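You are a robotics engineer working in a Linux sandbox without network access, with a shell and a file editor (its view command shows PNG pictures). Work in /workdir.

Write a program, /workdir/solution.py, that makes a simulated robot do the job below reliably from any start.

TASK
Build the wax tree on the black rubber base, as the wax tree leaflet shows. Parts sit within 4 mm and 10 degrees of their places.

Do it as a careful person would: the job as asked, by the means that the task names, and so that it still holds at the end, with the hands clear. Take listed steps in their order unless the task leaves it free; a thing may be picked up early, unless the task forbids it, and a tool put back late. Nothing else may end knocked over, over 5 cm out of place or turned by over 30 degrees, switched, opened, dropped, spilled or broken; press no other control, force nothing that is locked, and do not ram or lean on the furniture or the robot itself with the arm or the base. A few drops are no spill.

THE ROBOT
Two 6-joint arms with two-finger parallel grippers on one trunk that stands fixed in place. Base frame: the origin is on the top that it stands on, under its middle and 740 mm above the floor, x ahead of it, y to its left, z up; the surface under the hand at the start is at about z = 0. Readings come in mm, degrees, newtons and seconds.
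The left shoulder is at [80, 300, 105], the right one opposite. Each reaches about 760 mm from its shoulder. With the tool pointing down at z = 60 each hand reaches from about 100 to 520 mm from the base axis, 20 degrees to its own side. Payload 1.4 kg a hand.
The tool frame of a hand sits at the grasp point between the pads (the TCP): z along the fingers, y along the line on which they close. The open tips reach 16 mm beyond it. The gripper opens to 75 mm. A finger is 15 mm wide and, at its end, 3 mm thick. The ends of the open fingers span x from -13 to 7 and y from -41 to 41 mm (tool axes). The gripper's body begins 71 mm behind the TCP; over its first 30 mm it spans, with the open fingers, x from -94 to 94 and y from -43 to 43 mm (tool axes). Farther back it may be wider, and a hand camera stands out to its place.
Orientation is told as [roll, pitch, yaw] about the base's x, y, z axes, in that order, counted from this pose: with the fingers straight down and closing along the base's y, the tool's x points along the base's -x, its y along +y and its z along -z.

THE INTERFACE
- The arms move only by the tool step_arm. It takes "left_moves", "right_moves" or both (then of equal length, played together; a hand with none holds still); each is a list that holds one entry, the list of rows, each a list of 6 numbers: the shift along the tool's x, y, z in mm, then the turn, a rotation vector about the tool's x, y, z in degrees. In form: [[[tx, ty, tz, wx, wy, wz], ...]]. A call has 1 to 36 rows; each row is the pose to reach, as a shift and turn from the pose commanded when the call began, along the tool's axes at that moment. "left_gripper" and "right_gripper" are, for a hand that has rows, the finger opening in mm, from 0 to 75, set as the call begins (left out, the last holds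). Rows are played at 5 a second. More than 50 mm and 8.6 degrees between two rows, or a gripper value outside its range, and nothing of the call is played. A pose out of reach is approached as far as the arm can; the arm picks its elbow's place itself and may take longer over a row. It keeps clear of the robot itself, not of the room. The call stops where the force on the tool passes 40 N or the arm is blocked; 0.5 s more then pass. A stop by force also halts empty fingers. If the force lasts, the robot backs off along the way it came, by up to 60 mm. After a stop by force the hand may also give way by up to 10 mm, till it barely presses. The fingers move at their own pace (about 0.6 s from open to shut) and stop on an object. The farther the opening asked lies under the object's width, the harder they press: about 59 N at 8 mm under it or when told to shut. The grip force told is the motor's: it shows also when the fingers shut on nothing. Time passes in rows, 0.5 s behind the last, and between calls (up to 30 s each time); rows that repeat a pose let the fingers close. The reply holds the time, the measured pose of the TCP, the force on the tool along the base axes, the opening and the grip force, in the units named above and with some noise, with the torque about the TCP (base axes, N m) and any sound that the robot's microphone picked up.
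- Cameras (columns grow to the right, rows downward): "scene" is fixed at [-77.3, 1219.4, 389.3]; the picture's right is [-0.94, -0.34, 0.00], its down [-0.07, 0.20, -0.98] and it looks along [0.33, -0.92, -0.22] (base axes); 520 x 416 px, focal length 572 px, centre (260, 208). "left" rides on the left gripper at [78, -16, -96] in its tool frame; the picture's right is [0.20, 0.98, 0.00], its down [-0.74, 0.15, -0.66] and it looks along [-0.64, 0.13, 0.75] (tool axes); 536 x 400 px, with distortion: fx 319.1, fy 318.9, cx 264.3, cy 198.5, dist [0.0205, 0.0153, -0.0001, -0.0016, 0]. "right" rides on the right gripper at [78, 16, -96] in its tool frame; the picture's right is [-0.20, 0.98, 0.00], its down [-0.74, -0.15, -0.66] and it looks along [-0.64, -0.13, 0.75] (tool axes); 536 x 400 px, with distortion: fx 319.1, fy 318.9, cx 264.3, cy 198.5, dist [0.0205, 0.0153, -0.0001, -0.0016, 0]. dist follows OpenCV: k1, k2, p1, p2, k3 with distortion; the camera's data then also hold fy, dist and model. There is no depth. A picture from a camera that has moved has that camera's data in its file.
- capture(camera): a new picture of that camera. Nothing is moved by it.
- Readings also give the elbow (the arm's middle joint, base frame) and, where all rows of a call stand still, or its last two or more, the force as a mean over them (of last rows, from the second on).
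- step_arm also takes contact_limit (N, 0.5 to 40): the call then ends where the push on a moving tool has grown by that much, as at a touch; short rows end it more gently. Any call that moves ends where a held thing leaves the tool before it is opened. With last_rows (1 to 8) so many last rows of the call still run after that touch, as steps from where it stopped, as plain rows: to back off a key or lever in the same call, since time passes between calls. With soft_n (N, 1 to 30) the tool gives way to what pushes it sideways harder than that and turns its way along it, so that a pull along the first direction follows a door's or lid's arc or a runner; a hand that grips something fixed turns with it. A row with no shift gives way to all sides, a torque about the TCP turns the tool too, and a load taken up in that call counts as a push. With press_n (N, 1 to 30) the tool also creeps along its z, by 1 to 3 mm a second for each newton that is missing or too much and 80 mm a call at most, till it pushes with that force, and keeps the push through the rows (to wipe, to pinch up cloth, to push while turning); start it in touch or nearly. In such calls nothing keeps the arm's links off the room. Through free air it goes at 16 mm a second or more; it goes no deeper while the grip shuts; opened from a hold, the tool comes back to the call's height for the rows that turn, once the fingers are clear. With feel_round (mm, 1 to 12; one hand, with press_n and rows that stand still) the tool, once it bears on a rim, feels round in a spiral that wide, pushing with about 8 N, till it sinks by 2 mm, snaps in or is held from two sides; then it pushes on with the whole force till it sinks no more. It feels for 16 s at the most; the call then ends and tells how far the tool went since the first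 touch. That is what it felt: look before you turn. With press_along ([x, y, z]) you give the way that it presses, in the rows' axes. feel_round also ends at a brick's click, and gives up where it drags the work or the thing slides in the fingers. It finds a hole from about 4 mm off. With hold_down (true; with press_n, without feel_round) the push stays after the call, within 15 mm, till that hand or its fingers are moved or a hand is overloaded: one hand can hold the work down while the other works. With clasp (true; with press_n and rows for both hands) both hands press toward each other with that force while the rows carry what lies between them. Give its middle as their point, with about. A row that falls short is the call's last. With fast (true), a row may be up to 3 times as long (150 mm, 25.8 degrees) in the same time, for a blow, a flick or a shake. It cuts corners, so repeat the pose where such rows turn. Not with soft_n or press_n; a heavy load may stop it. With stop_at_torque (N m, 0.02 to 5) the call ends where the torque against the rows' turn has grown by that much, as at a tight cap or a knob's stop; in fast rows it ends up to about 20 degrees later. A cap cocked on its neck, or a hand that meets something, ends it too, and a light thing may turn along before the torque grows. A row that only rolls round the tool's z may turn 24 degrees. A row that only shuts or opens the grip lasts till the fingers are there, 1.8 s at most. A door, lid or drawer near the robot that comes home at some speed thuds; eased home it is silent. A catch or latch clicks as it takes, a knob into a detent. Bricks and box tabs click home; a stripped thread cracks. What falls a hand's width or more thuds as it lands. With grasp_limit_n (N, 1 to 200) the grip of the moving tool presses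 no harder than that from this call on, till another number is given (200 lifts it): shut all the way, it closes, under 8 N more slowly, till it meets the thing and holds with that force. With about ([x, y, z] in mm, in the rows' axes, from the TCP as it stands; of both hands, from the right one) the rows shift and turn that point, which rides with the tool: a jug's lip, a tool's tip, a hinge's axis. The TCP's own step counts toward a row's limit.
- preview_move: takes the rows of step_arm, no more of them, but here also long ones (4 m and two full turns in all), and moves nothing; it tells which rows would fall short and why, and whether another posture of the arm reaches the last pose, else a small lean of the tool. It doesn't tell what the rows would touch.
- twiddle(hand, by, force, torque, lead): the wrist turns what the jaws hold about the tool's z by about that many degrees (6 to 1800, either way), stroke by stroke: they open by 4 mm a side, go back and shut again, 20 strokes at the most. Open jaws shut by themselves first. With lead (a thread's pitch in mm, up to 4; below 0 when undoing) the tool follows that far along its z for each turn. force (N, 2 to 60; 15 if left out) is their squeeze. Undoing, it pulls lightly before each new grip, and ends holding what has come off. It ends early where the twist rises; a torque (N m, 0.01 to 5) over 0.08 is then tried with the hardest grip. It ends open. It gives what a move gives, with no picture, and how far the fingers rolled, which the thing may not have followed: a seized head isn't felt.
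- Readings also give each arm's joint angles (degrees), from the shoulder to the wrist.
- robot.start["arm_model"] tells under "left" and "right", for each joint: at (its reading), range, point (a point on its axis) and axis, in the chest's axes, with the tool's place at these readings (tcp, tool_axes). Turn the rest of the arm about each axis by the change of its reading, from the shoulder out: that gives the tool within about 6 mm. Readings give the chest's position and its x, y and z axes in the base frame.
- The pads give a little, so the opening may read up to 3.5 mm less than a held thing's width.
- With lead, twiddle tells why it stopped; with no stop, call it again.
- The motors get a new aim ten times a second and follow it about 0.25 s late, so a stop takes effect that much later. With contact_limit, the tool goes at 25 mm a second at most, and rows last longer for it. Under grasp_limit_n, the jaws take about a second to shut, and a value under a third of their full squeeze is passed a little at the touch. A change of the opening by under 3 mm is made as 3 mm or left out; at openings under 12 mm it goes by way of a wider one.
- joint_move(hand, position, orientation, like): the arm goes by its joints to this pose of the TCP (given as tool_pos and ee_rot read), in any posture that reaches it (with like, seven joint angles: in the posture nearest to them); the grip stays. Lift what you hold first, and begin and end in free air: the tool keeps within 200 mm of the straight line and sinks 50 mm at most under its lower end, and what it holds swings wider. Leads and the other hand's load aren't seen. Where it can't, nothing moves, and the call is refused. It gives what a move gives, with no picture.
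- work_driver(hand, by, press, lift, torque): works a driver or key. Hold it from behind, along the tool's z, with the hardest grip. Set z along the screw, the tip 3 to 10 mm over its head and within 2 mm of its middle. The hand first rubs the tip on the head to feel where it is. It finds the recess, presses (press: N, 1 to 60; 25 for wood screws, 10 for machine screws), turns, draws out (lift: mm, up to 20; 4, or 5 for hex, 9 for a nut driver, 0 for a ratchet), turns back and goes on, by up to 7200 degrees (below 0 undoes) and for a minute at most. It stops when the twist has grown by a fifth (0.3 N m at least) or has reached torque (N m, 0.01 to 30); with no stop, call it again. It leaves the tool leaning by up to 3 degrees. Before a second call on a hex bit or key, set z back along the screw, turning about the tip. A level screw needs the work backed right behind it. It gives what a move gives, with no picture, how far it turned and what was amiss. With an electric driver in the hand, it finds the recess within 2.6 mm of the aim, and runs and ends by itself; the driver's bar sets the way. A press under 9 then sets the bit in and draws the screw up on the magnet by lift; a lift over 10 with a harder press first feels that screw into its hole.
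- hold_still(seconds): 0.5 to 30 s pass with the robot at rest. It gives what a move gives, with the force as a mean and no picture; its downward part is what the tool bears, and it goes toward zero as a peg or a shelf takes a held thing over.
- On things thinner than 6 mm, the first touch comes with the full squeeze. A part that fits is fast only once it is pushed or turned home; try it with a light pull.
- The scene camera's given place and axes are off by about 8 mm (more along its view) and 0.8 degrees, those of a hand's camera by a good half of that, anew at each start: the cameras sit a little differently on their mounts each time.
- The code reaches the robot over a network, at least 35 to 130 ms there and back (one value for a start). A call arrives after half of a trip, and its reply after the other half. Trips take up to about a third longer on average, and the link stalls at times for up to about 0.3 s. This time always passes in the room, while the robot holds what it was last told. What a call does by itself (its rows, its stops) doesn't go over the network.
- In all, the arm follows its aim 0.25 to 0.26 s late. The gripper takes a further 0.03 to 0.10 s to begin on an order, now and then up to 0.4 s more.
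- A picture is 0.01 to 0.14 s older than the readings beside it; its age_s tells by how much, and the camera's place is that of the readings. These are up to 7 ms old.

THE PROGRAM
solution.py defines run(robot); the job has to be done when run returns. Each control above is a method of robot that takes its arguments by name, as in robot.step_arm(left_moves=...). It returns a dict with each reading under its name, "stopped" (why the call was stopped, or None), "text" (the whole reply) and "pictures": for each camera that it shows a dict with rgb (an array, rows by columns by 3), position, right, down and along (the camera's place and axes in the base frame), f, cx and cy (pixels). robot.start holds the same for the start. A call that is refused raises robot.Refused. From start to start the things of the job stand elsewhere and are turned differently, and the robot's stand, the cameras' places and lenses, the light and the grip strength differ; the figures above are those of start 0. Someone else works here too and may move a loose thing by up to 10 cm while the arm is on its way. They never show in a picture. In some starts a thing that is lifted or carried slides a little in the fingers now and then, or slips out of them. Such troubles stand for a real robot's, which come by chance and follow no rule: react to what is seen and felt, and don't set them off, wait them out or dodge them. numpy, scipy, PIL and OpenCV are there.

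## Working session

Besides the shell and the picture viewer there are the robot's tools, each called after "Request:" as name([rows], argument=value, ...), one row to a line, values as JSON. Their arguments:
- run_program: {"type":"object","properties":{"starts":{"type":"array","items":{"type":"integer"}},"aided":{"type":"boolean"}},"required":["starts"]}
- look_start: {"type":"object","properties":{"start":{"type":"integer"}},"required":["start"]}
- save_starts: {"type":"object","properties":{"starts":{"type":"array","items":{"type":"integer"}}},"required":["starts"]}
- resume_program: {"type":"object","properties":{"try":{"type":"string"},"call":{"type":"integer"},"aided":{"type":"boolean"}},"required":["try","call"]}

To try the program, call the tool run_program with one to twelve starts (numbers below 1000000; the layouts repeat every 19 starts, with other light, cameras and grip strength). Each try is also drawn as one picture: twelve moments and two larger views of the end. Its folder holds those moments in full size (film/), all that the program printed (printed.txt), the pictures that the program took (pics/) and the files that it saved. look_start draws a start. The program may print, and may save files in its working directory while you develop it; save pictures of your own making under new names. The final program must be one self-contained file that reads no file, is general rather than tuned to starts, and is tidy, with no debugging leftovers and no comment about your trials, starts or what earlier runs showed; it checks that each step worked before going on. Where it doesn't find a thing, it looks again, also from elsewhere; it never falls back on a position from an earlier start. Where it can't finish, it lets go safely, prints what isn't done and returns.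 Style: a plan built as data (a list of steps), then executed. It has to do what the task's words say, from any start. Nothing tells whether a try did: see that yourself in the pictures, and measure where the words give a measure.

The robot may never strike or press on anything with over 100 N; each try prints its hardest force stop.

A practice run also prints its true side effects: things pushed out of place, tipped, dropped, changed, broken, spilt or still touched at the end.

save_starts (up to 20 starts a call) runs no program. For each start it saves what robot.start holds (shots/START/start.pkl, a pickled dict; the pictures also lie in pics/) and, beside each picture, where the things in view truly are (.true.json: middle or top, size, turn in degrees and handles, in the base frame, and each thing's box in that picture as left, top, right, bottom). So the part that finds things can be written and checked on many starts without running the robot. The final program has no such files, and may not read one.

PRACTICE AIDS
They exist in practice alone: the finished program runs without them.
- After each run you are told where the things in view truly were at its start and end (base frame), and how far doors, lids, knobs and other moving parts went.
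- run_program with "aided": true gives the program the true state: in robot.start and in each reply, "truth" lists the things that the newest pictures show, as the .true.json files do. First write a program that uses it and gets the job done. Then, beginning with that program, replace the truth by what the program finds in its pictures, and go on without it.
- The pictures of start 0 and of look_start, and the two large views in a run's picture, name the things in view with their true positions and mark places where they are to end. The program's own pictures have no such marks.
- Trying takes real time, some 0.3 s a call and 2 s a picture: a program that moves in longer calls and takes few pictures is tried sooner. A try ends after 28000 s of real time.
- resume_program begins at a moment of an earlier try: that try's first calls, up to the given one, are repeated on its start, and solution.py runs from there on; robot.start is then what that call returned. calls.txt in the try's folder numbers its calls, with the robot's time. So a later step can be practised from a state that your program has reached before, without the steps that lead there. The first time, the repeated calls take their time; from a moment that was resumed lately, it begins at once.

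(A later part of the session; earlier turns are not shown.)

```bash
cd /workdir; cat src/d_*.py src/e_*.py src/f_*.py
```

```text
# ---------------------------------------------------------------- what is believed

class Belief:
    """An extended Kalman filter; each frame owns some rows of its covariance."""

    def __init__(self):
        self.frames = []
        self.spread = np.zeros((0, 0))

    def add(self, frame, spread):
        frame.rows = len(self.spread) + np.arange(len(spread))
        self.frames.append(frame)
        self.spread = block_diag(self.spread, spread)

    def remove(self, frame):
        self.frames.remove(frame)
        self.spread = np.delete(np.delete(self.spread, frame.rows, 0), frame.rows, 1)
        for other in self.frames:
            if other.rows[0] > frame.rows[0]:
                other.rows = other.rows - len(frame.rows)

    def measure(self, sensitivity, surprise, noise):
        shared = sensitivity @ self.spread
        gain = np.linalg.solve(shared @ sensitivity.T + noise, shared).T
        self.spread -= gain @ shared
        self.spread = (self.spread + self.spread.T) / 2
        step = gain @ surprise
        for frame in self.frames:
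            frame.correct(step[frame.rows])


class Frame:
    """An uncertain pose that rides on another frame, or on the table if it has no parent."""

    def __init__(self, belief, parent, pose, spread):
        self.belief, self.parent, self.pose = belief, parent, pose
        self.effect = np.eye(6)
        belief.add(self, spread)

    def correct(self, step):
        self.pose = self.pose @ motion(step)

    def place(self):
        return self.parent.place() @ self.pose if self.parent else self.pose

    def sensitivity(self):
        """How this frame moves, in its own axes, with each unknown of the filter."""
        if self.parent:
            rates = adjoint(inv(self.pose)) @ self.parent.sensitivity()
        else:
            rates = np.zeros((6, len(self.belief.spread)))
        rates[:, self.rows] += self.effect
        return rates

    def seen_from(self, other):
        """This frame's pose in another one, and that pose's sensitivity."""
        if other is None:
            return self.place(), self.sensitivity()
        pose = inv(other.place()) @ self.place()
        return pose, self.sensitivity() - adjoint(inv(pose)) @ other.sensitivity()

    def loosen(self, spread):
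        self.belief.spread[np.ix_(self.rows, self.rows)] += spread

    def attach(self, parent):
        self.pose, rates = self.seen_from(parent)
        self.parent = parent
        spread = self.belief.spread
        spread[self.rows] = rates @ spread
        spread[:, self.rows] = spread @ rates.T


class Tool(Frame):
    """The tool's true pose. A joint is off by a fixed angle, by its give and its play under load, and by chance."""

    CHANCE = np.array([0.12, 0.07, 0.07, 0.09, 0.09, 0.1])

    def __init__(self, belief, foot):
        sigmas = np.r_[2, 1, 1, 2.5, 2.5, 4, [0.02] * 3, [0.05] * 3, [0.1] * 6, self.CHANCE]
        super().__init__(belief, foot, np.eye(4), variance(sigmas))
        self.errors = np.outer([0, -0.05, -0.08, 0], np.ones(6))
        self.joints, self.causes = np.zeros(6), np.ones((4, 6))

    def offset(self):
        return (self.errors * self.causes).sum(0)

    def correct(self, step):
        self.errors += step.reshape(4, 6)
        self.pose = forward(self.joints + self.offset())[0]

    def doubt(self):
        self.loosen(variance(np.r_[[0.03] * 6, [0] * 12, self.CHANCE]))

    def follow(self, joints, aim):
        """Takes the joints' readings after a move."""
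        load = weight_torque(joints) / STIFFNESS + aim - joints
        self.joints, self.causes[1], self.causes[2] = joints, load, np.tanh(load / 0.3)
        self.errors[3] = 0
        chance, spread = self.rows[18:], self.belief.spread
        spread[chance] = 0
        spread[:, chance] = 0
        self.loosen(variance(np.r_[[0.015] * 6, [0] * 12, self.CHANCE]))
        self.pose = forward(joints + self.offset())[0]
        self.effect = np.tile(jacobian(joints + self.offset()), 4) * self.causes.ravel()


class Thing(Frame):
    """A part of the kit. It lies loose, rides on a tool, or sits on another thing."""

    APART = np.cos(13 * RAD)

    def __init__(self, belief, name, pose, spread):
        super().__init__(belief, None, pose, spread)
        self.name = name
        self.sights, self.misses = [], []  # directions, well apart, in which it was seen, and has been missed since
        self.tries = []  # the tool's poses on it in which a hand has set out to take it

    @property
    def kind(self):
        return KINDS[self.name]

    @property
    def checked(self):
        return len(self.sights) > 1

    @property
    def proven(self):
        return self.parent is not None or self.checked

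    def note(self, directions, eye):
        way = unit(self.middle() - eye)
        if all(way @ before < self.APART for before in directions):
            directions.append(way)

    def stack(self):
        """This thing and those that it sits on."""
        return [self] + (self.parent.stack() if isinstance(self.parent, Thing) else [])

    def come_to_rest(self):
        """Notes that a part of the trunk, left alone, stands straight on the axis of what bears it."""
        straight, which = shift(self.pose[2, 3] * Z) @ turn(heading(self.pose[:3, 0]) * Z), [0, 1, 3, 4]
        self.belief.measure(np.eye(len(self.belief.spread))[self.rows[which]], six_of(inv(self.pose) @ straight)[which],
                            variance([0.5, 0.5, 0.7, 0.7]))

    def middle(self):
        return carry(self.place(), self.kind.shape.middle)

    def balls(self):
        return np.c_[carry(self.place(), self.kind.balls[:, :3]), self.kind.balls[:, 3]]
# ---------------------------------------------------------------- pictures

COLOURS = {  # the hues at which a likeness sets in, is full, wanes and ends; the saturations at which it sets in and is full
    'red': ((338, 348, 369, 380), (0.15, 0.5)), 'pink': ((285, 315, 345, 356), (0.07, 0.3)),
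    'yellow': ((33, 43, 62, 80), (0.15, 0.55)), 'green': ((60, 95, 155, 185), (0.07, 0.33)),
    'blue': ((180, 205, 245, 300), (0.12, 0.4))}

Solid = namedtuple('Solid', 'colour shape pose')
Fit = namedtuple('Fit', 'pose information pull share count')


class Lens:
    def __init__(self, data):
        self.focal = np.array([data['f'], data.get('fy', data['f'])])
        self.centre = np.array([data['cx'], data['cy']]) - 0.4
        self.distortion = np.array(data.get('dist', np.zeros(5)), float)
        self.size = np.array(data['rgb'].shape[1::-1])

    def pixels(self, points):
        x, y = np.moveaxis(points[..., :2] / np.maximum(points[..., 2:], 1), -1, 0)
        k1, k2, p1, p2, k3 = self.distortion
        r = np.minimum(x * x + y * y, 1.5)
        swell = 1 + r * (k1 + r * (k2 + r * k3)) + np.clip(2 * p1 * y + 2 * p2 * x, -0.02, 0.02)
        return np.stack([x * swell + p2 * r, y * swell + p1 * r], -1) * self.focal + self.centre

    def ray(self, pixel):
        ray = Z.copy()
        for _ in range(4):
            ray[:2] += (pixel - self.pixels(ray)) / self.focal
        return ray

    def shows(self, pixels, margin):
        return ((pixels > margin) & (pixels < self.size - 1 - margin)).all(-1)

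    def paint(self, solids):
        canvas = np.zeros(self.size[::-1], np.uint8)
        for _, shape, pose in solids:
            points = carry(pose, shape.points)
            corners = (8 * self.pixels(points)).astype(np.int32)
            for piece in shape.pieces:
                if points[piece, 2].min() > 15:
                    cv2.fillConvexPoly(canvas, cv2.convexHull(corners[piece]), 1, shift=3)
        return canvas


def grown(mask, pixels):
    return cv2.dilate(mask, cv2.getStructuringElement(cv2.MORPH_ELLIPSE, (2 * pixels + 1,) * 2))


def sample(image, pixels):
    return cv2.remap(image, pixels.astype(np.float32), None, cv2.INTER_LINEAR, borderMode=cv2.BORDER_REPLICATE)


class Picture(Lens):
    """A picture in which solids, posed in the camera's frame, are fitted by their outlines."""

    def __init__(self, data):
        super().__init__(data)
        tints = unit(data['rgb'][::8, ::8].reshape(-1, 3) + 1.0) * 3 ** 0.5
        greys = tints[np.argsort(np.ptp(tints, axis=1))[:len(tints) * 3 // 4]]
        self.rgb = (data['rgb'] / np.median(greys, axis=0)).astype(np.float32)
        hue, saturation, value = cv2.split(cv2.cvtColor(cv2.GaussianBlur(self.rgb, (0, 0), 0.7), cv2.COLOR_RGB2HSV))
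        chroma = saturation * value
        self.grey = chroma < 0.22 * value
        self.likeness = {'black': -4 * np.log(value + 10)}
        self.masks = {'black': np.float32((value < 0.42 * np.percentile(value[::4, ::4], 70)) & (chroma < 16))}
        for colour, (hues, (pale, full)) in COLOURS.items():
            by_hue = np.interp(range(361), hues, (0, 1, 1, 0), period=360).astype(np.float32)[hue.astype(int)]
            self.likeness[colour] = by_hue * np.clip((chroma / (value + 8) - pale) / (full - pale), 0, 1)
            self.masks[colour] = np.float32(self.likeness[colour] > 0.55)

    def contour(self, solid, others):
        """The points of a solid's outline, in its own frame, that stand out clearly, and their normals."""
        colour, shape, pose = solid
        points, normals = shape.outline(inv(pose)[:3, 3], (2 + shape.radius / 50) / self.focal[0])
        seen = carry(pose, points)
        keep = np.flatnonzero((seen[:, 2] > 25) & self.shows(self.pixels(seen), 5))
        for other in [solid] + others:
            sight, outward = unit(seen[keep]), normals[keep] @ pose[:3, :3].T / self.focal[0]
            rays = unit(np.vstack([sight + pixels * outward for pixels in (0.3, 2.5, -2)]))
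            eye = inv(other.pose)
            reach = other.shape.hit(eye[:3, 3], rays @ eye[:3, :3].T).reshape(3, -1)
            hidden = (reach < norm(seen[keep], axis=1)).any(0) & (other is not solid)
            blends = np.isfinite(reach[:2]).any(0) & (other.colour == colour)
            keep = keep[~hidden & ~blends]
        return points[keep], normals[keep]

    def project(self, pose, points, normals):
        """Pixels and normals of outline points, and how far each moves along its normal as the solid moves."""
        seen = carry(pose, points)
        pixels = self.pixels(seen)
        outward = unit(self.pixels(seen + 0.1 * normals @ pose[:3, :3].T) - pixels)
        scaled = outward * self.focal
        slope = np.c_[scaled, -(scaled * seen[:, :2]).sum(1) / seen[:, 2]] / seen[:, 2:] @ pose[:3, :3]
        return pixels, outward, np.c_[slope, np.cross(points, slope) * RAD]

    def edges(self, colour, pixels, outward, reach):
        """How far along each normal the colour ends, and whether it does so within reach."""
        def profile(image, start, steps):
            return sample(image, pixels[:, None] + outward[:, None] * (start[:, None] + steps)[..., None])

        steps = np.arange(-reach - 2, reach + 2.1, 0.5)
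        middles, start = steps[2:-2], np.zeros(len(pixels))
        if colour == 'black':
            inside = -np.sqrt(profile(self.rgb, start, steps).mean(2)) / 5
        else:
            inside = profile(self.likeness[colour], start, steps)
        drop = inside[:, :-4] - inside[:, 4:]
        offset, found = middles[(drop * (2 * reach + 1 - np.abs(middles))).argmax(1)], drop.max(1) > 0.18
        steps = np.arange(-2.5, 2.6, 0.5)
        for _ in range(2):
            colours = profile(self.rgb, offset, steps)
            colours *= (colours / (colours.mean((1, 2), keepdims=True) + 1)) ** 0.4 / 1.4  # blur favours the bright side
            if colour != 'black':
                colours -= 0.8 * colours.mean(2, keepdims=True)
            contrast = colours[:, 0] - colours[:, -1]
            fall = np.maximum(((colours[:, :-2] - colours[:, 2:]) * unit(contrast)[:, None]).sum(2), 0) ** 3 + 1e-6
            offset = offset + fall @ steps[1:-1] / fall.sum(1)
        return offset + (0.15 if colour == 'black' else 0.07), found & (norm(contrast, axis=1) > 12)

    def search(self, solid, points, normals, spread):
        """The pose, among those that the covariance allows, at which the outline best encloses the colour."""
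        pixels, outward, rates = self.project(solid.pose, points, normals)
        drift = np.stack([self.pixels(carry(solid.pose @ motion(step), points)) - pixels for step in np.eye(6)])
        few = slice(None, None, 1 + len(points) // 90)
        root = np.linalg.cholesky(spread)
        doubt = norm(rates @ root, axis=1).mean()
        draws = np.random.default_rng(0).normal(size=(1500, 6))
        draws[0] = 0
        best = np.zeros(6)
        for scale, count in (1.3, 1500), (0.5, 600), (0.2, 300), (0.1, 200):
            blur = np.clip(doubt * scale / 6, 0.8, 5)
            mask = cv2.GaussianBlur(self.likeness[solid.colour], (0, 0), blur)
            tried = best + scale * draws[:count]
            moved = pixels[few] + np.tensordot(tried @ root.T, drift[:, few], 1)
            step = (1 + blur) * outward[few]
            score = np.clip(sample(mask, moved - step) - sample(mask, moved + step), -0.5, 1).mean(1)
            best = tried[np.argmax(score - 0.004 * (tried ** 2).sum(1))]
        return solid.pose @ motion(root @ best)

    def fit(self, solid, spread, others, search=False):
        """Fits a solid whose pose is known up to a covariance. Gives None if too little of it is in view."""
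        spread = spread + 1e-6 * np.eye(6)
        prior, pose = inv(spread), solid.pose
        points, normals = self.contour(solid, others)
        if search and len(points) >= 14:
            pose = self.search(solid, points, normals, spread)
        traced = solid.pose
        for reach in (5, 4, 3, 2, 2) if search else (4, 3, 2):
            if np.abs(six_of(inv(traced) @ pose)).max() > 2:
                traced = pose
                points, normals = self.contour(solid._replace(pose=pose), others)
            if len(points) < 14:
                return None
            pixels, outward, rates = self.project(pose, points, normals)
            offset, found = self.edges(solid.colour, pixels, outward, reach)
            weight = found / (1 + (offset / (0.12 * reach ** 2)) ** 2) / 0.5 ** 2
            rates, gone = np.c_[rates, np.ones(len(rates))], six_of(inv(solid.pose) @ pose)
            table = (rates.T * weight) @ np.c_[rates, offset + rates[:, :6] @ gone]
            table = table[:6] - np.outer(table[:6, 6], table[6]) / (table[6, 6] + 0.15 ** -2)  # edges share a bias
            information, pull = table[:, :6], table[:, 7]
            step = np.linalg.solve(information + prior, pull)
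            pose = solid.pose @ motion(step)
        hits = found & (np.abs(offset - rates[:, :6] @ (step - gone)) < 1)
        shaded = (sample(self.rgb, (pixels - 2 * outward)[None])[0].max(1) < 40) & (solid.colour != 'black')
        return Fit(pose, information, pull, hits.mean() / (1 - min(np.mean(shaded & ~hits), 0.2)), len(points))

    def match(self, solid, evidence, box):
        """Slides a solid's silhouette over a box of the picture. Gives the best score, up to 1, and that shift."""
        silhouette = self.paint([solid])
        x, y, width, height = cv2.boundingRect(silhouette)
        left, top, box_width, box_height, area = box
        if not 0.35 * area < cv2.countNonZero(silhouette) < 2.5 * area:
            return 0, np.zeros(2)
        inside = np.pad(silhouette[y:y + height, x:x + width], 4)
        rim = grown(inside, 4) - grown(inside, 1)
        kernel = (inside / inside.sum() - rim / rim.sum()).astype(np.float32)
        size = np.maximum([box_width, box_height], [width, height]) + np.abs([box_width - width, box_height - height]) + 16
        corner = np.array([left + box_width // 2, top + box_height // 2]) - size // 2
        window = cv2.warpAffine(evidence, np.c_[np.eye(2), -corner], tuple(size.tolist()))
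        _, score, _, at = cv2.minMaxLoc(cv2.matchTemplate(window, kernel, cv2.TM_CCORR))
        return score, corner + at + 4 - (x, y)
# ---------------------------------------------------------------- moving an arm

class Arm:
    KICK = np.array([2, 1.45, 1.4, 1.35, 1.5, 1.35])  # a jerk of one row stirs a joint at this many times its friction
    YIELD = np.array([0.45, 0.65, 0.65, 0.45, 0.4, 0.4])  # and the joint follows this share of the rest
    FINEST = np.array([0.08, 0.2, 0.2, 0.06, 0.06, 0.06])  # give or take this much

    def __init__(self, robot, side, belief):
        self.robot, self.side, self.stand = robot, side, shift(FEET[side])
        data = robot.start['pictures'][side]
        eye = shift(data['position'])
        eye[:3, :3] = Rotation.from_matrix(np.c_[data['right'], data['down'], data['along']]).as_matrix()
        self.foot = Frame(belief, None, self.stand, variance([2, 2, 3, 0.7, 0.9, 0.01]))
        self.tool = Tool(belief, self.foot)
        self.camera = Frame(belief, self.tool, inv(self.told(robot.start)) @ eye, variance([3, 3, 5, 0.4, 0.4, 0.4]))
        self.lens = Lens(data)
        self.kicks, self.drags = np.array([self.KICK, self.KICK]), np.ones((2, 6))
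        self.held, self.deliveries, self.finger_fits = None, 0, 0
        self.aim = inverse(inv(self.stand) @ self.told(robot.start))
        self.read(robot.start)

    def told(self, reply):
        pose = shift(reply[f'{self.side}_tool_pos'])
        pose[:3, :3] = Rotation.from_euler('xyz', reply[f'{self.side}_ee_rot'], degrees=True).as_matrix()
        return pose @ FINGERS_DOWN

    def read(self, reply):
        """Takes the joints from their own readings and from the tool's, which together are finer than either."""
        self.angles, self.opening = list(reply[f'{self.side}_joint angles']), reply[f'{self.side}_opening']
        self.force = np.array(reply[f'{self.side}_contact_force'])
        mirror = 1 if self.side == 'right' else -1
        rough = (np.delete(self.angles, 2) - [0, 0, 0, 0, 90, 0]) * [mirror, 1, 1, 1, -mirror, mirror]
        weights = np.repeat([0.3, 0.75], 3)
        miss = six_of(inv(self.stand @ forward(rough)[0]) @ self.told(reply)) * weights
        rates = jacobian(rough) * weights[:, None]
        self.joints = rough + np.linalg.solve(rates.T @ rates + np.eye(6), rates.T @ miss)
        self.tool.follow(self.joints, self.aim)

    def solve(self, poses):
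        """The readings at which the tool truly has these poses."""
        return inverse(inv(self.foot.place()) @ poses) - self.tool.offset()

    def poses(self, joints):
        return self.foot.place() @ forward(joints + self.tool.offset())[0]

    def rates(self, point):
        """How a point of the tool moves and turns, along the table's axes, for a degree of each joint."""
        frame = self.tool.place() @ shift(point)
        return adjoint(shift(-frame[:3, 3]) @ self.tool.place()) @ jacobian(self.joints + self.tool.offset())

    def solids(self):
        tool = self.tool.place()
        fingers = [Solid('black', shape, tool @ shift(side * self.opening / 2 * Y)) for side, shape in FINGERS.items()]
        return fingers + [Solid('black', PALM, tool)]

    def settle(self):
        """Sets the aim to where the arm is, so that rows count from a known pose."""
        pose = self.stand @ forward(self.joints)[0]
        angles = Rotation.from_matrix((pose @ FINGERS_DOWN)[:3, :3]).as_euler('xyz', degrees=True)
        self.aim = self.joints
        try:
            self.read(self.robot.joint_move(hand=self.side, position=pose[:3, 3].tolist(), orientation=angles.tolist(),
                                            like=self.angles))
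        except self.robot.Refused:
            print(f'The {self.side} arm goes on from where it is read.')

    def play(self, rows, opening=None, **options):
        """Plays rows of joint angles, with more rows between those that lie too far apart."""
        rows = np.vstack([self.aim, *rows])
        poses = forward(rows)[0]
        steps = six_of(inv(poses[:-1]) @ poses[1:])
        parts = 1 + np.maximum(norm(steps[:, :3], axis=1) / 47, norm(steps[:, 3:], axis=1) / 8.2).astype(int)
        rows = np.vstack([np.linspace(a, b, n + 1)[1:] for a, b, n in zip(rows, rows[1:], parts)])
        if opening is not None:
            options[f'{self.side}_gripper'] = float(opening)
        for chunk in np.array_split(rows, -(-len(rows) // 36)):
            moves = six_of(inv(forward(self.aim)[0]) @ forward(chunk)[0])
            reply = self.robot.step_arm(**{f'{self.side}_moves': [moves.tolist()]}, **options)
            self.aim = chunk[-1]
            self.read(reply)
            if reply['stopped']:
                self.settle()
                raise Trouble(f"the {self.side} arm was stopped: {reply['stopped']}")

    def grip(self, opening, **options):
        self.play([self.aim] * 2, opening, **options)

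    def lead(self, joints, way):
        """How far the aim has to be ahead of joints that are to move in a way."""
        back, forth = friction(joints) * self.drags
        return np.where(way > 0, forth, -back) * (way != 0)

    def course(self, goal, pace, straight):
        """The rows that lead to a posture, on the shortest way for the joints or for the tool."""
        way = goal - self.joints
        poses = forward(np.linspace(self.joints, goal, 9))[0]
        steps = 8 * six_of(inv(poses[:-1]) @ poses[1:])
        count = 2 + int(max(norm(steps[:, :3], axis=1).max() / 26, norm(steps[:, 3:], axis=1).max() / 5) / pace)
        halfway = inverse(poses[0] @ motion(six_of(inv(poses[0]) @ poses[-1]) / 2))
        bow = 4 * (halfway - self.joints - way / 2) * straight
        shares = (1 - np.cos(np.linspace(0, np.pi, count + 1)[1:, None])) / 2
        slopes = way + (1 - 2 * shares) * bow
        return self.joints + shares * (way + (1 - shares) * bow) + self.lead(goal, slopes * (np.abs(slopes) > 0.3))

    def glide(self, goal, opening=None, pace=1.0, straight=False):
        """Goes to a posture, and learns from where the joints stop how much they drag."""
        rows = self.course(goal, pace, straight)
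        self.play([rows, rows[-1], goal], opening)
        short, lead = goal - self.joints, rows[-1] - goal
        if np.abs(short).max() > 3:
            self.settle()
            raise Trouble(f'the {self.side} arm fell short')
        lesson = np.clip(short * lead / (lead ** 2 + 0.01), -0.4, 0.4)
        self.drags = np.clip(self.drags + 0.2 * lesson * [lead < 0, lead > 0], 0.5, 2)

    def lift(self, height):
        self.glide(raised(self.joints, height), pace=0.4, straight=True)

    def press(self, goal, point, force):
        """Goes to a posture nearby and bears down at a point of the tool. Then it lets up and stays where it is."""
        lead = -force * self.rates(point)[2] / (1000 * RAD * STIFFNESS)
        rows = self.course(goal, 0.15, False)
        self.play([rows, rows[-1] + lead / 2] + [rows[-1] + lead] * 2)
        self.play([self.joints])

    def sink(self, point, depth):
        """Lowers a point of the tool by the shoulder alone, on a known arc, while friction locks the other joints."""
        self.nudge(-SHOULDER * depth / self.rates(point)[2, 1])

    def nudge(self, change):
        """Turns joints by a little. Small turns are made as jerks, whose size is learnt from how far the joints follow."""
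        start, sign, size = self.joints, np.sign(change), np.abs(change)
        jerked, which = size < 0.6, ((sign > 0).astype(int), np.arange(6))
        lag, lead = friction(start)[which], self.lead(start, change * ~jerked)
        first = np.where(jerked, sign * (self.kicks[which] * lag + size / self.YIELD), lead + 0.7 * change)
        self.play([start + row for row in [first] + [lead + change] * (0 if jerked.all() else 3) + [change]])
        followed = (self.joints - start) * sign
        lesson = np.clip(0.4 * (size - followed) / self.YIELD, -0.3, 0.3) / lag + 0.08 * (followed < 0.04)
        self.kicks[which] = np.clip(self.kicks[which] + lesson * jerked * (size > 0), 0.8, 2.8)

    def strictness(self, point, tolerance):
        """Like `rates`, in tolerances; a shift sideways counts as it will be when the shoulder has made up the height."""
        rates = self.rates(point)
        slant = rates[:, 1] / rates[2, 1] * [1, 1, 0, 1, 1, 1]
        return (rates - np.outer(slant, rates[2])) / np.array(tolerance)[:, None]

    def mend(self, goal, rates):
        """Nudges the arm toward a posture, by those few joints that promise the most. Tells whether any did."""
        error = rates @ (goal - self.joints)
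        chosen = grid(*[(0, 1)] * 6)
        changes = chosen * (np.linalg.pinv(rates * chosen[:, None]) @ error)
        scatter = chosen * np.clip(0.06 + 0.35 * np.abs(changes), self.FINEST, 0.25) * norm(rates, axis=0)
        change = changes[np.argmin(((error - changes @ rates.T) ** 2 + scatter ** 2).sum(1))]
        if leeway(self.joints + change) < 0:
            raise Trouble(f'the {self.side} arm does not reach that far')
        if change.any():
            self.nudge(change / max(1, np.abs(change).max() / 4))
        return change.any()
```

```bash
cd /workdir; cat src/g_*.py
```

```text
# ---------------------------------------------------------------- seeing

class Ground:
    """A map of where the table has been seen to be bare. Elsewhere there may be boards, blocks and bars."""

    CELL, CLUTTER = 8, 18
    XS, YS = np.arange(0, 680, CELL), np.arange(-520, 760, CELL)
    POINTS = grid(XS, YS, [0])

    def __init__(self):
        self.bare, self.margins = np.zeros((2, len(self.POINTS)))

    def note(self, picture, camera, hidden):
        seen = carry(inv(camera), self.POINTS)
        pixels = picture.pixels(seen)
        shown = picture.shows(pixels, 1) & (seen[:, 2] > 1) & (norm(seen, axis=1) < min(2.5 * camera[2, 3], 450))
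        column, row = pixels[shown].round().astype(int).T
        self.bare[shown] += 0.5 * (1 - hidden[row, column]) * (picture.grey[row, column] - self.bare[shown])
        bare = np.uint8(self.bare > 0.3).reshape(len(self.XS), -1)
        self.margins = self.CELL * cv2.distanceTransform(bare, cv2.DIST_L2, 5).ravel()

    def height(self, points):
        """How high the clutter may be under each point."""
        cells = ((points - self.POINTS[0]) / self.CELL).round().astype(int)
        margins = self.margins[np.ravel_multi_index((cells[..., 0], cells[..., 1]), (len(self.XS), len(self.YS)), 'clip')]
        return np.interp(margins, (self.CELL / 2, 2 * self.CELL), (self.CLUTTER, 0))


class World:
    """The arms and the things that their cameras have found."""

    BOARD_TOP = 14
    SHOVE = [4, 4, 0.05, 0.1, 0.1, 6]  # how a thing may move on the table,
    WOBBLE = [0.3, 0.3, 0.6, 3, 3, 4]  # in its seat,
    SLIDE = [3, 0.5, 3, 3, 9, 3]  # and in the fingers, along the tool's axes

    def __init__(self, robot):
        self.robot, self.belief, self.ground, self.things = robot, Belief(), Ground(), []
        self.arms = [Arm(robot, side, self.belief) for side in FEET]
        self.losses = []  # where things have gone missing
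        self.bearings = []  # directions in which the right camera has seen things that the left one found

    def oriented(self, arm):
        """Whether an arm knows its place well enough not to take a pattern for its neighbour."""
        return arm is self.arms[0] or len(self.bearings) > 2

    def other(self, arm):
        return self.arms[arm is self.arms[0]]

    def loose(self, name):
        """The things of a name that lie on their own and were seen there from two places."""
        return [thing for thing in self.things if thing.name == name and not thing.parent and thing.proven]

    def borne(self, thing):
        return [other for other in self.things if thing in other.stack()[1:]]

    def load(self, arm):
        return [thing for thing in self.things if arm.held in thing.stack()]

    @staticmethod
    def slide(thing, sigmas):
        """The covariance for a held thing that shifts and turns between the pads, along the tool's axes."""
        effect = adjoint(inv(thing.pose) @ shift(PINCH))
        return effect @ variance(sigmas) @ effect.T

    def jolt(self, thing):
        """The covariance for how a thing may have moved on its own, if it is not where it was."""
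        if isinstance(thing.parent, Tool):
            return self.slide(thing, self.SLIDE)
        if thing.parent:
            return variance(self.WOBBLE)
        steady = not thing.kind.foot and lean(thing.pose) < 30
        return level_variance(thing.pose, self.SHOVE) + (not steady) * variance(self.WOBBLE)

    def forget(self, thing):
        for each in [each for each in self.things if thing in each.stack()]:
            self.losses += [each.middle()] * each.proven
            self.things.remove(each)
            self.belief.remove(each)

    def solids(self, arm):
        """The solids of the hands, and of each thing that may be in view, in the frame of an arm's camera."""
        back = inv(arm.camera.place())

        def in_view(solid):
            middle = carry(solid.pose, solid.shape.middle)
            return (np.abs(middle[:2]) < middle[2] * arm.lens.centre / arm.lens.focal + 1.3 * solid.shape.radius).all()

        hands = [solid._replace(pose=back @ solid.pose) for each in self.arms for solid in each.solids()]
        things = {thing: Solid(thing.kind.colour, thing.kind.shape, back @ thing.place()) for thing in self.things}
        return list(filter(in_view, hands)), {thing: solid for thing, solid in things.items() if in_view(solid)}

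    def capture(self, arm):
        return Picture(self.robot.capture(camera=arm.side)['pictures'][arm.side])

    def learn(self, rates, fit, floor):
        """The measurement that a fit amounts to, where it is no better than a floor; and how surprising it is."""
        strength, axes = np.linalg.eigh(fit.information)
        axes, strength = axes[:, strength > 1e-3].T, strength[strength > 1e-3]
        sensitivity, surprise = axes @ rates, axes @ fit.pull / strength
        noise = np.diag(1 / strength) + axes @ floor @ axes.T
        oddness = surprise @ np.linalg.solve(sensitivity @ self.belief.spread @ sensitivity.T + noise, surprise)
        return (sensitivity, surprise, noise), oddness

    def find_fingers(self, picture, arm):
        """Finds how a camera sits on its hand from the outline of the fingers."""
        pieces = [shape.points[piece] + side * arm.opening / 2 * Y for side, shape in FINGERS.items() for piece in shape.pieces]
        pose, rates = arm.tool.seen_from(arm.camera)
        roots = Solid('black', Shape([grid((-90, 5), (-80, 80), (-42, -100))]), pose)
        fit = picture.fit(Solid('black', Shape(pieces), pose), rates @ self.belief.spread @ rates.T, [roots], True)
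        if fit and fit.share > 0.72:
            self.belief.measure(*self.learn(rates, fit, variance([0.3] * 3 + [0.25] * 3))[0])
            arm.finger_fits += 1

    def look(self, arm, explore=False, steady=()):
        """Takes a picture and brings the belief up to date; the steady things have just been seen by the other camera.
        Tells for the things that it could judge whether they are there."""
        picture = self.capture(arm)
        if arm.finger_fits < 3 and arm.opening > 70:
            self.find_fingers(picture, arm)
        eye, oriented = arm.camera.place()[:3, 3], self.oriented(arm)
        ranges = {thing: norm(thing.middle() - eye) for thing in self.solids(arm)[1] if oriented or not thing.kind.foot}
        near = sorted((thing for thing in ranges if ranges[thing] < 450), key=ranges.get)[:None if explore else 16]
        near.sort(key=lambda thing: (not thing.proven, len(thing.misses), ranges[thing] / thing.kind.shape.radius ** 0.5))
        verdicts = {}
        for thing in near:
            movable = list(itertools.takewhile(lambda each: each not in steady and not verdicts.get(each), thing.stack()))
            verdict = self.track(picture, arm, thing, movable, any(verdicts.values()))
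            if verdict is not None:
                verdicts[thing] = verdict
                self.judge(thing, verdict, eye)
            if verdict and not oriented:
                thing.note(self.bearings, eye)
        for older, thing in itertools.combinations(list(self.things), 2):
            double = thing.kind.colour == older.kind.colour and not thing.proven and not older.misses
            if double and norm(thing.middle() - older.middle()) < 0.7 * older.kind.shape.radius:
                self.forget(thing)
        if oriented:
            hands, things = self.solids(arm)
            known = grown(picture.paint(hands + [solid for thing, solid in things.items() if not thing.misses]), 2)
            self.ground.note(picture, arm.camera.place(), known)
        if oriented and explore:
            self.discover(picture, arm, 1 - known)
            self.follow_base(picture, arm)
        return verdicts

    def judge(self, thing, seen, eye):
        """Notes whether a thing was seen. One that is missed from several sides is gone, unless what bears it has moved."""
        if seen:
            thing.misses.clear()
            thing.note(thing.sights, eye)
        elif not any(below.misses for below in thing.stack()[1:]):
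            thing.note(thing.misses, eye)
            if len(thing.misses) > thing.proven + bool(thing.parent) and not self.borne(thing) and not isinstance(thing.parent, Tool):
                self.forget(thing)

    def follow_base(self, picture, arm):
        """If the base has turned up elsewhere, moves the tree there."""
        bases = self.loose('base')
        if len(bases) < 2 or not bases[0].misses:
            return
        old, new = bases[0], bases[-1]
        new.pose = shift(new.pose[:3, 3] - old.pose[:3, 3]) @ old.pose
        for thing in sorted(self.borne(old), key=lambda thing: len(thing.stack())):
            thing.sights, thing.misses = [], []
            thing.loosen(self.jolt(thing) if thing.kind.foot else variance([0, 0, 0, 0, 0, 4]))
            if thing.parent is old:
                thing.parent = new
            elif not thing.kind.foot:
                self.turn_tier(picture, arm, thing)
        self.forget(old)

    def turn_tier(self, picture, arm, wheel):
        """Turns a wheel with its patterns till their colours agree with a picture."""
        tier = [wheel] + [thing for thing in self.things if thing.parent is wheel and thing.kind.foot]

        def agreement(yaw):
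            pose = inv(arm.camera.place()) @ wheel.place() @ turn(yaw * Z) @ inv(wheel.place())
            solids = [Solid(thing.kind.colour, thing.kind.shape, pose @ thing.place()) for thing in tier]
            return sum(cv2.mean(picture.likeness[solid.colour], picture.paint([solid]))[0] for solid in solids) - abs(yaw) / 3000

        wheel.pose = wheel.pose @ turn(max(range(-180, 180, 4), key=agreement) * Z)

    def hiding(self, arm, thing):
        """The solids that may hide some of a thing."""
        hands, things = self.solids(arm)
        solids = hands + [solid for other, solid in things.items() if other is not thing]
        place = thing.place()
        if thing.kind.foot and place[2, 3] < self.BOARD_TOP and lean(place) < 30:
            solids.append(Solid('wood', BOARD, inv(arm.camera.place()) @ shift(place[:3, 3] * [1, 1, 0])))
        return solids

    def track(self, picture, arm, thing, movable, anchored):
        """Fits a thing that may have moved with some of its stack. Gives whether it is there, or None if the picture
        cannot tell. Unless the picture is anchored by other things, the arm may be off as well."""
        kind = thing.kind
        pose, rates = thing.seen_from(arm.camera)
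        solid, others = Solid(kind.colour, kind.shape, pose), self.hiding(arm, thing)
        spread, sight = rates @ self.belief.spread @ rates.T, inv(pose)[:3, 3]
        scale = picture.focal[0] / norm(sight)
        fit = picture.fit(solid, spread, others, search=scale * (np.diag(spread) @ [1, 1, 1, 0.3, 0.3, 0]) ** 0.5 > 3)
        if fit is None or fit.count < 0.45 * scale * kind.shape.radius:
            return None
        plain = fit.count > 1.2 * scale * kind.shape.radius and scale > 0.9
        if fit.share < 0.8:
            wide = 3 * spread + sum(rates[:, each.rows] @ self.jolt(each) @ rates[:, each.rows].T for each in movable)
            second = picture.fit(solid, wide, others, search=True)
            if second and second.share > max(0.5 + fit.share / 2, 0.78) and second.count > 0.7 * fit.count:
                fit = second
            elif fit.share < 0.62 and plain and movable and self.respin(picture, thing, solid, wide, others):
                return self.track(picture, arm, thing, [], anchored)
        if fit.share < (0.62 if thing.proven else 0.75):
            return False if plain and fit.share < 0.5 else None
        floor = variance([0.05, 0.05, 0.05, 0.25, 0.25, 0.4 if kind.period else 1000]) + shift_variance(0.002 * sight)
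        for boldness in 0.3, 1, 4:
            measurement, oddness = self.learn(rates, fit, floor)
            if oddness < 25:
                break
            if anchored and not movable:
                return None
            for each in movable:
                each.loosen(boldness * self.jolt(each))
            if not anchored:
                arm.tool.doubt()
            if not thing.proven:
                thing.sights.clear()
        self.belief.measure(*measurement)
        return True

    def respin(self, picture, thing, solid, spread, others):
        """Tries whether a part on the tree has spun in its seat, and if so turns it."""
        stride = thing.kind.period // 6 * isinstance(thing.parent, Thing)
        spin = variance([0, 0, 0, 3, 3, stride / 2])
        fits = [picture.fit(solid._replace(pose=solid.pose @ turn(k * stride * Z)), spread + spin, others, search=True)
                for k in range(-2, 4) if stride]
        best = max((fit for fit in fits if fit and fit.share > 0.85), key=lambda fit: fit.count * fit.share ** 4, default=None)
        if best:
            thing.pose = thing.pose @ turn(six_of(inv(solid.pose) @ best.pose)[3:])
            thing.loosen(spin + self.jolt(thing))
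        return bool(best)

    def discover(self, picture, arm, free):
        """Tries to explain each patch of colour that no known thing accounts for."""
        for colour, mask in picture.masks.items():
            mask = cv2.morphologyEx(mask, cv2.MORPH_CLOSE, np.ones((9, 9))) if colour == 'black' else mask
            patches = cv2.morphologyEx(mask.astype(np.uint8) * free, cv2.MORPH_OPEN, np.ones((9, 9) if colour == 'black' else (1, 1)))
            boxes = cv2.connectedComponentsWithStats(patches)[2][1:]
            for box in sorted(boxes[boxes[:, 4] > 70].tolist(), key=lambda box: -box[4])[:8]:
                for score, name, pose in self.guesses(picture, arm, colour, (mask - 0.5) * free, box)[:2]:
                    if score > 0.5 and self.admit(picture, arm, name, pose):
                        break

    @staticmethod
    def resting_poses(kind):
        """The ways in which a kind stands or lies on the table or on a board, each at many headings."""
        yield [shift(kind.foot * Z) @ turn(yaw * Z) for yaw in range(0, kind.period % 360 or 1, 12)]
        for tilt, roll in kind.lying:
            pose = turn(tilt * X) @ turn(roll * Z)
            pose[2, 3] = -carry(pose, kind.shape.points)[:, 2].min()
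            yield [turn(yaw * Z) @ pose for yaw in range(0, 360, 15)]

    def guesses(self, picture, arm, colour, evidence, box):
        """For each way of resting, the pose that best explains a patch, as (score, name, pose); the best comes first."""
        camera, found = arm.camera.place(), []

        def put(pose, shape, pixel):
            middle, ray = carry(pose, shape.middle), camera[:3, :3] @ picture.ray(pixel)
            reach = np.clip((middle[2] - camera[2, 3]) / min(ray[2], -0.01), 60, 480)
            return shift((camera[:3, 3] + reach * ray - middle) * [1, 1, 0]) @ pose

        def slid(pose, shape):
            solid = Solid(colour, shape, inv(camera) @ pose)
            score, move = picture.match(solid, evidence, box)
            return score, put(pose, shape, picture.pixels(carry(solid.pose, shape.middle)) + move)

        centre = np.array(box[:2]) + np.array(box[2:4]) / 2
        if -430 * unit(camera[:3, :3] @ picture.ray(centre))[2] < camera[2, 3] - 30:
            return found
        for name, kind in KINDS.items():
            for poses in self.resting_poses(kind) if kind.colour == colour else ():
                score, pose = max((slid(put(pose, kind.shape, centre), kind.shape) for pose in poses), key=lambda pair: pair[0])
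                if score > 0.3:
                    score, pose = slid(pose, kind.shape)
                    found.append((score - 0.05 * (lean(pose) > 30), name, pose))
        return sorted(found, key=lambda guess: -guess[0])

    def admit(self, picture, arm, name, pose):
        """Adds a thing if its outline fits near a guessed pose."""
        kind, camera = KINDS[name], arm.camera.place()
        resting = [0.15, 0.3, 0.3] if lean(pose) < 30 else [9, 14, 14]
        thing = Thing(self.belief, name, pose, level_variance(pose, [4, 4, *resting, 10]))
        self.things.append(thing)
        seen, rates = thing.seen_from(arm.camera)
        sight, others = inv(seen)[:3, 3], self.hiding(arm, thing)
        sight = sight / (pose[2, :3] @ sight)
        height = pose[2, :3] @ (rates @ self.belief.spread @ rates.T)[:3, :3] @ pose[2, :3]
        spread = level_variance(pose, [2, 2, 0.1, resting[1] + 1, resting[2] + 1, 10]) + height * shift_variance(sight)
        fit = picture.fit(Solid(kind.colour, kind.shape, seen), spread, others, search=True)
        scale = picture.focal[0] / norm(pose[:3, 3] - camera[:3, 3])
        if fit is None or fit.share < 0.75 or fit.count < 1.1 * scale * kind.shape.radius:
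            self.forget(thing)
            return False
        thing.loosen(level_variance(pose, [60, 60, 0, 0, 0, 20]))
        self.belief.measure(*self.learn(rates, fit, variance([0.3, 0.3, 0.3, 1, 1, 2 if kind.period else 1000])
                                        + shift_variance(2 * sight))[0])
        thing.note(thing.sights, camera[:3, 3])
        return True
```

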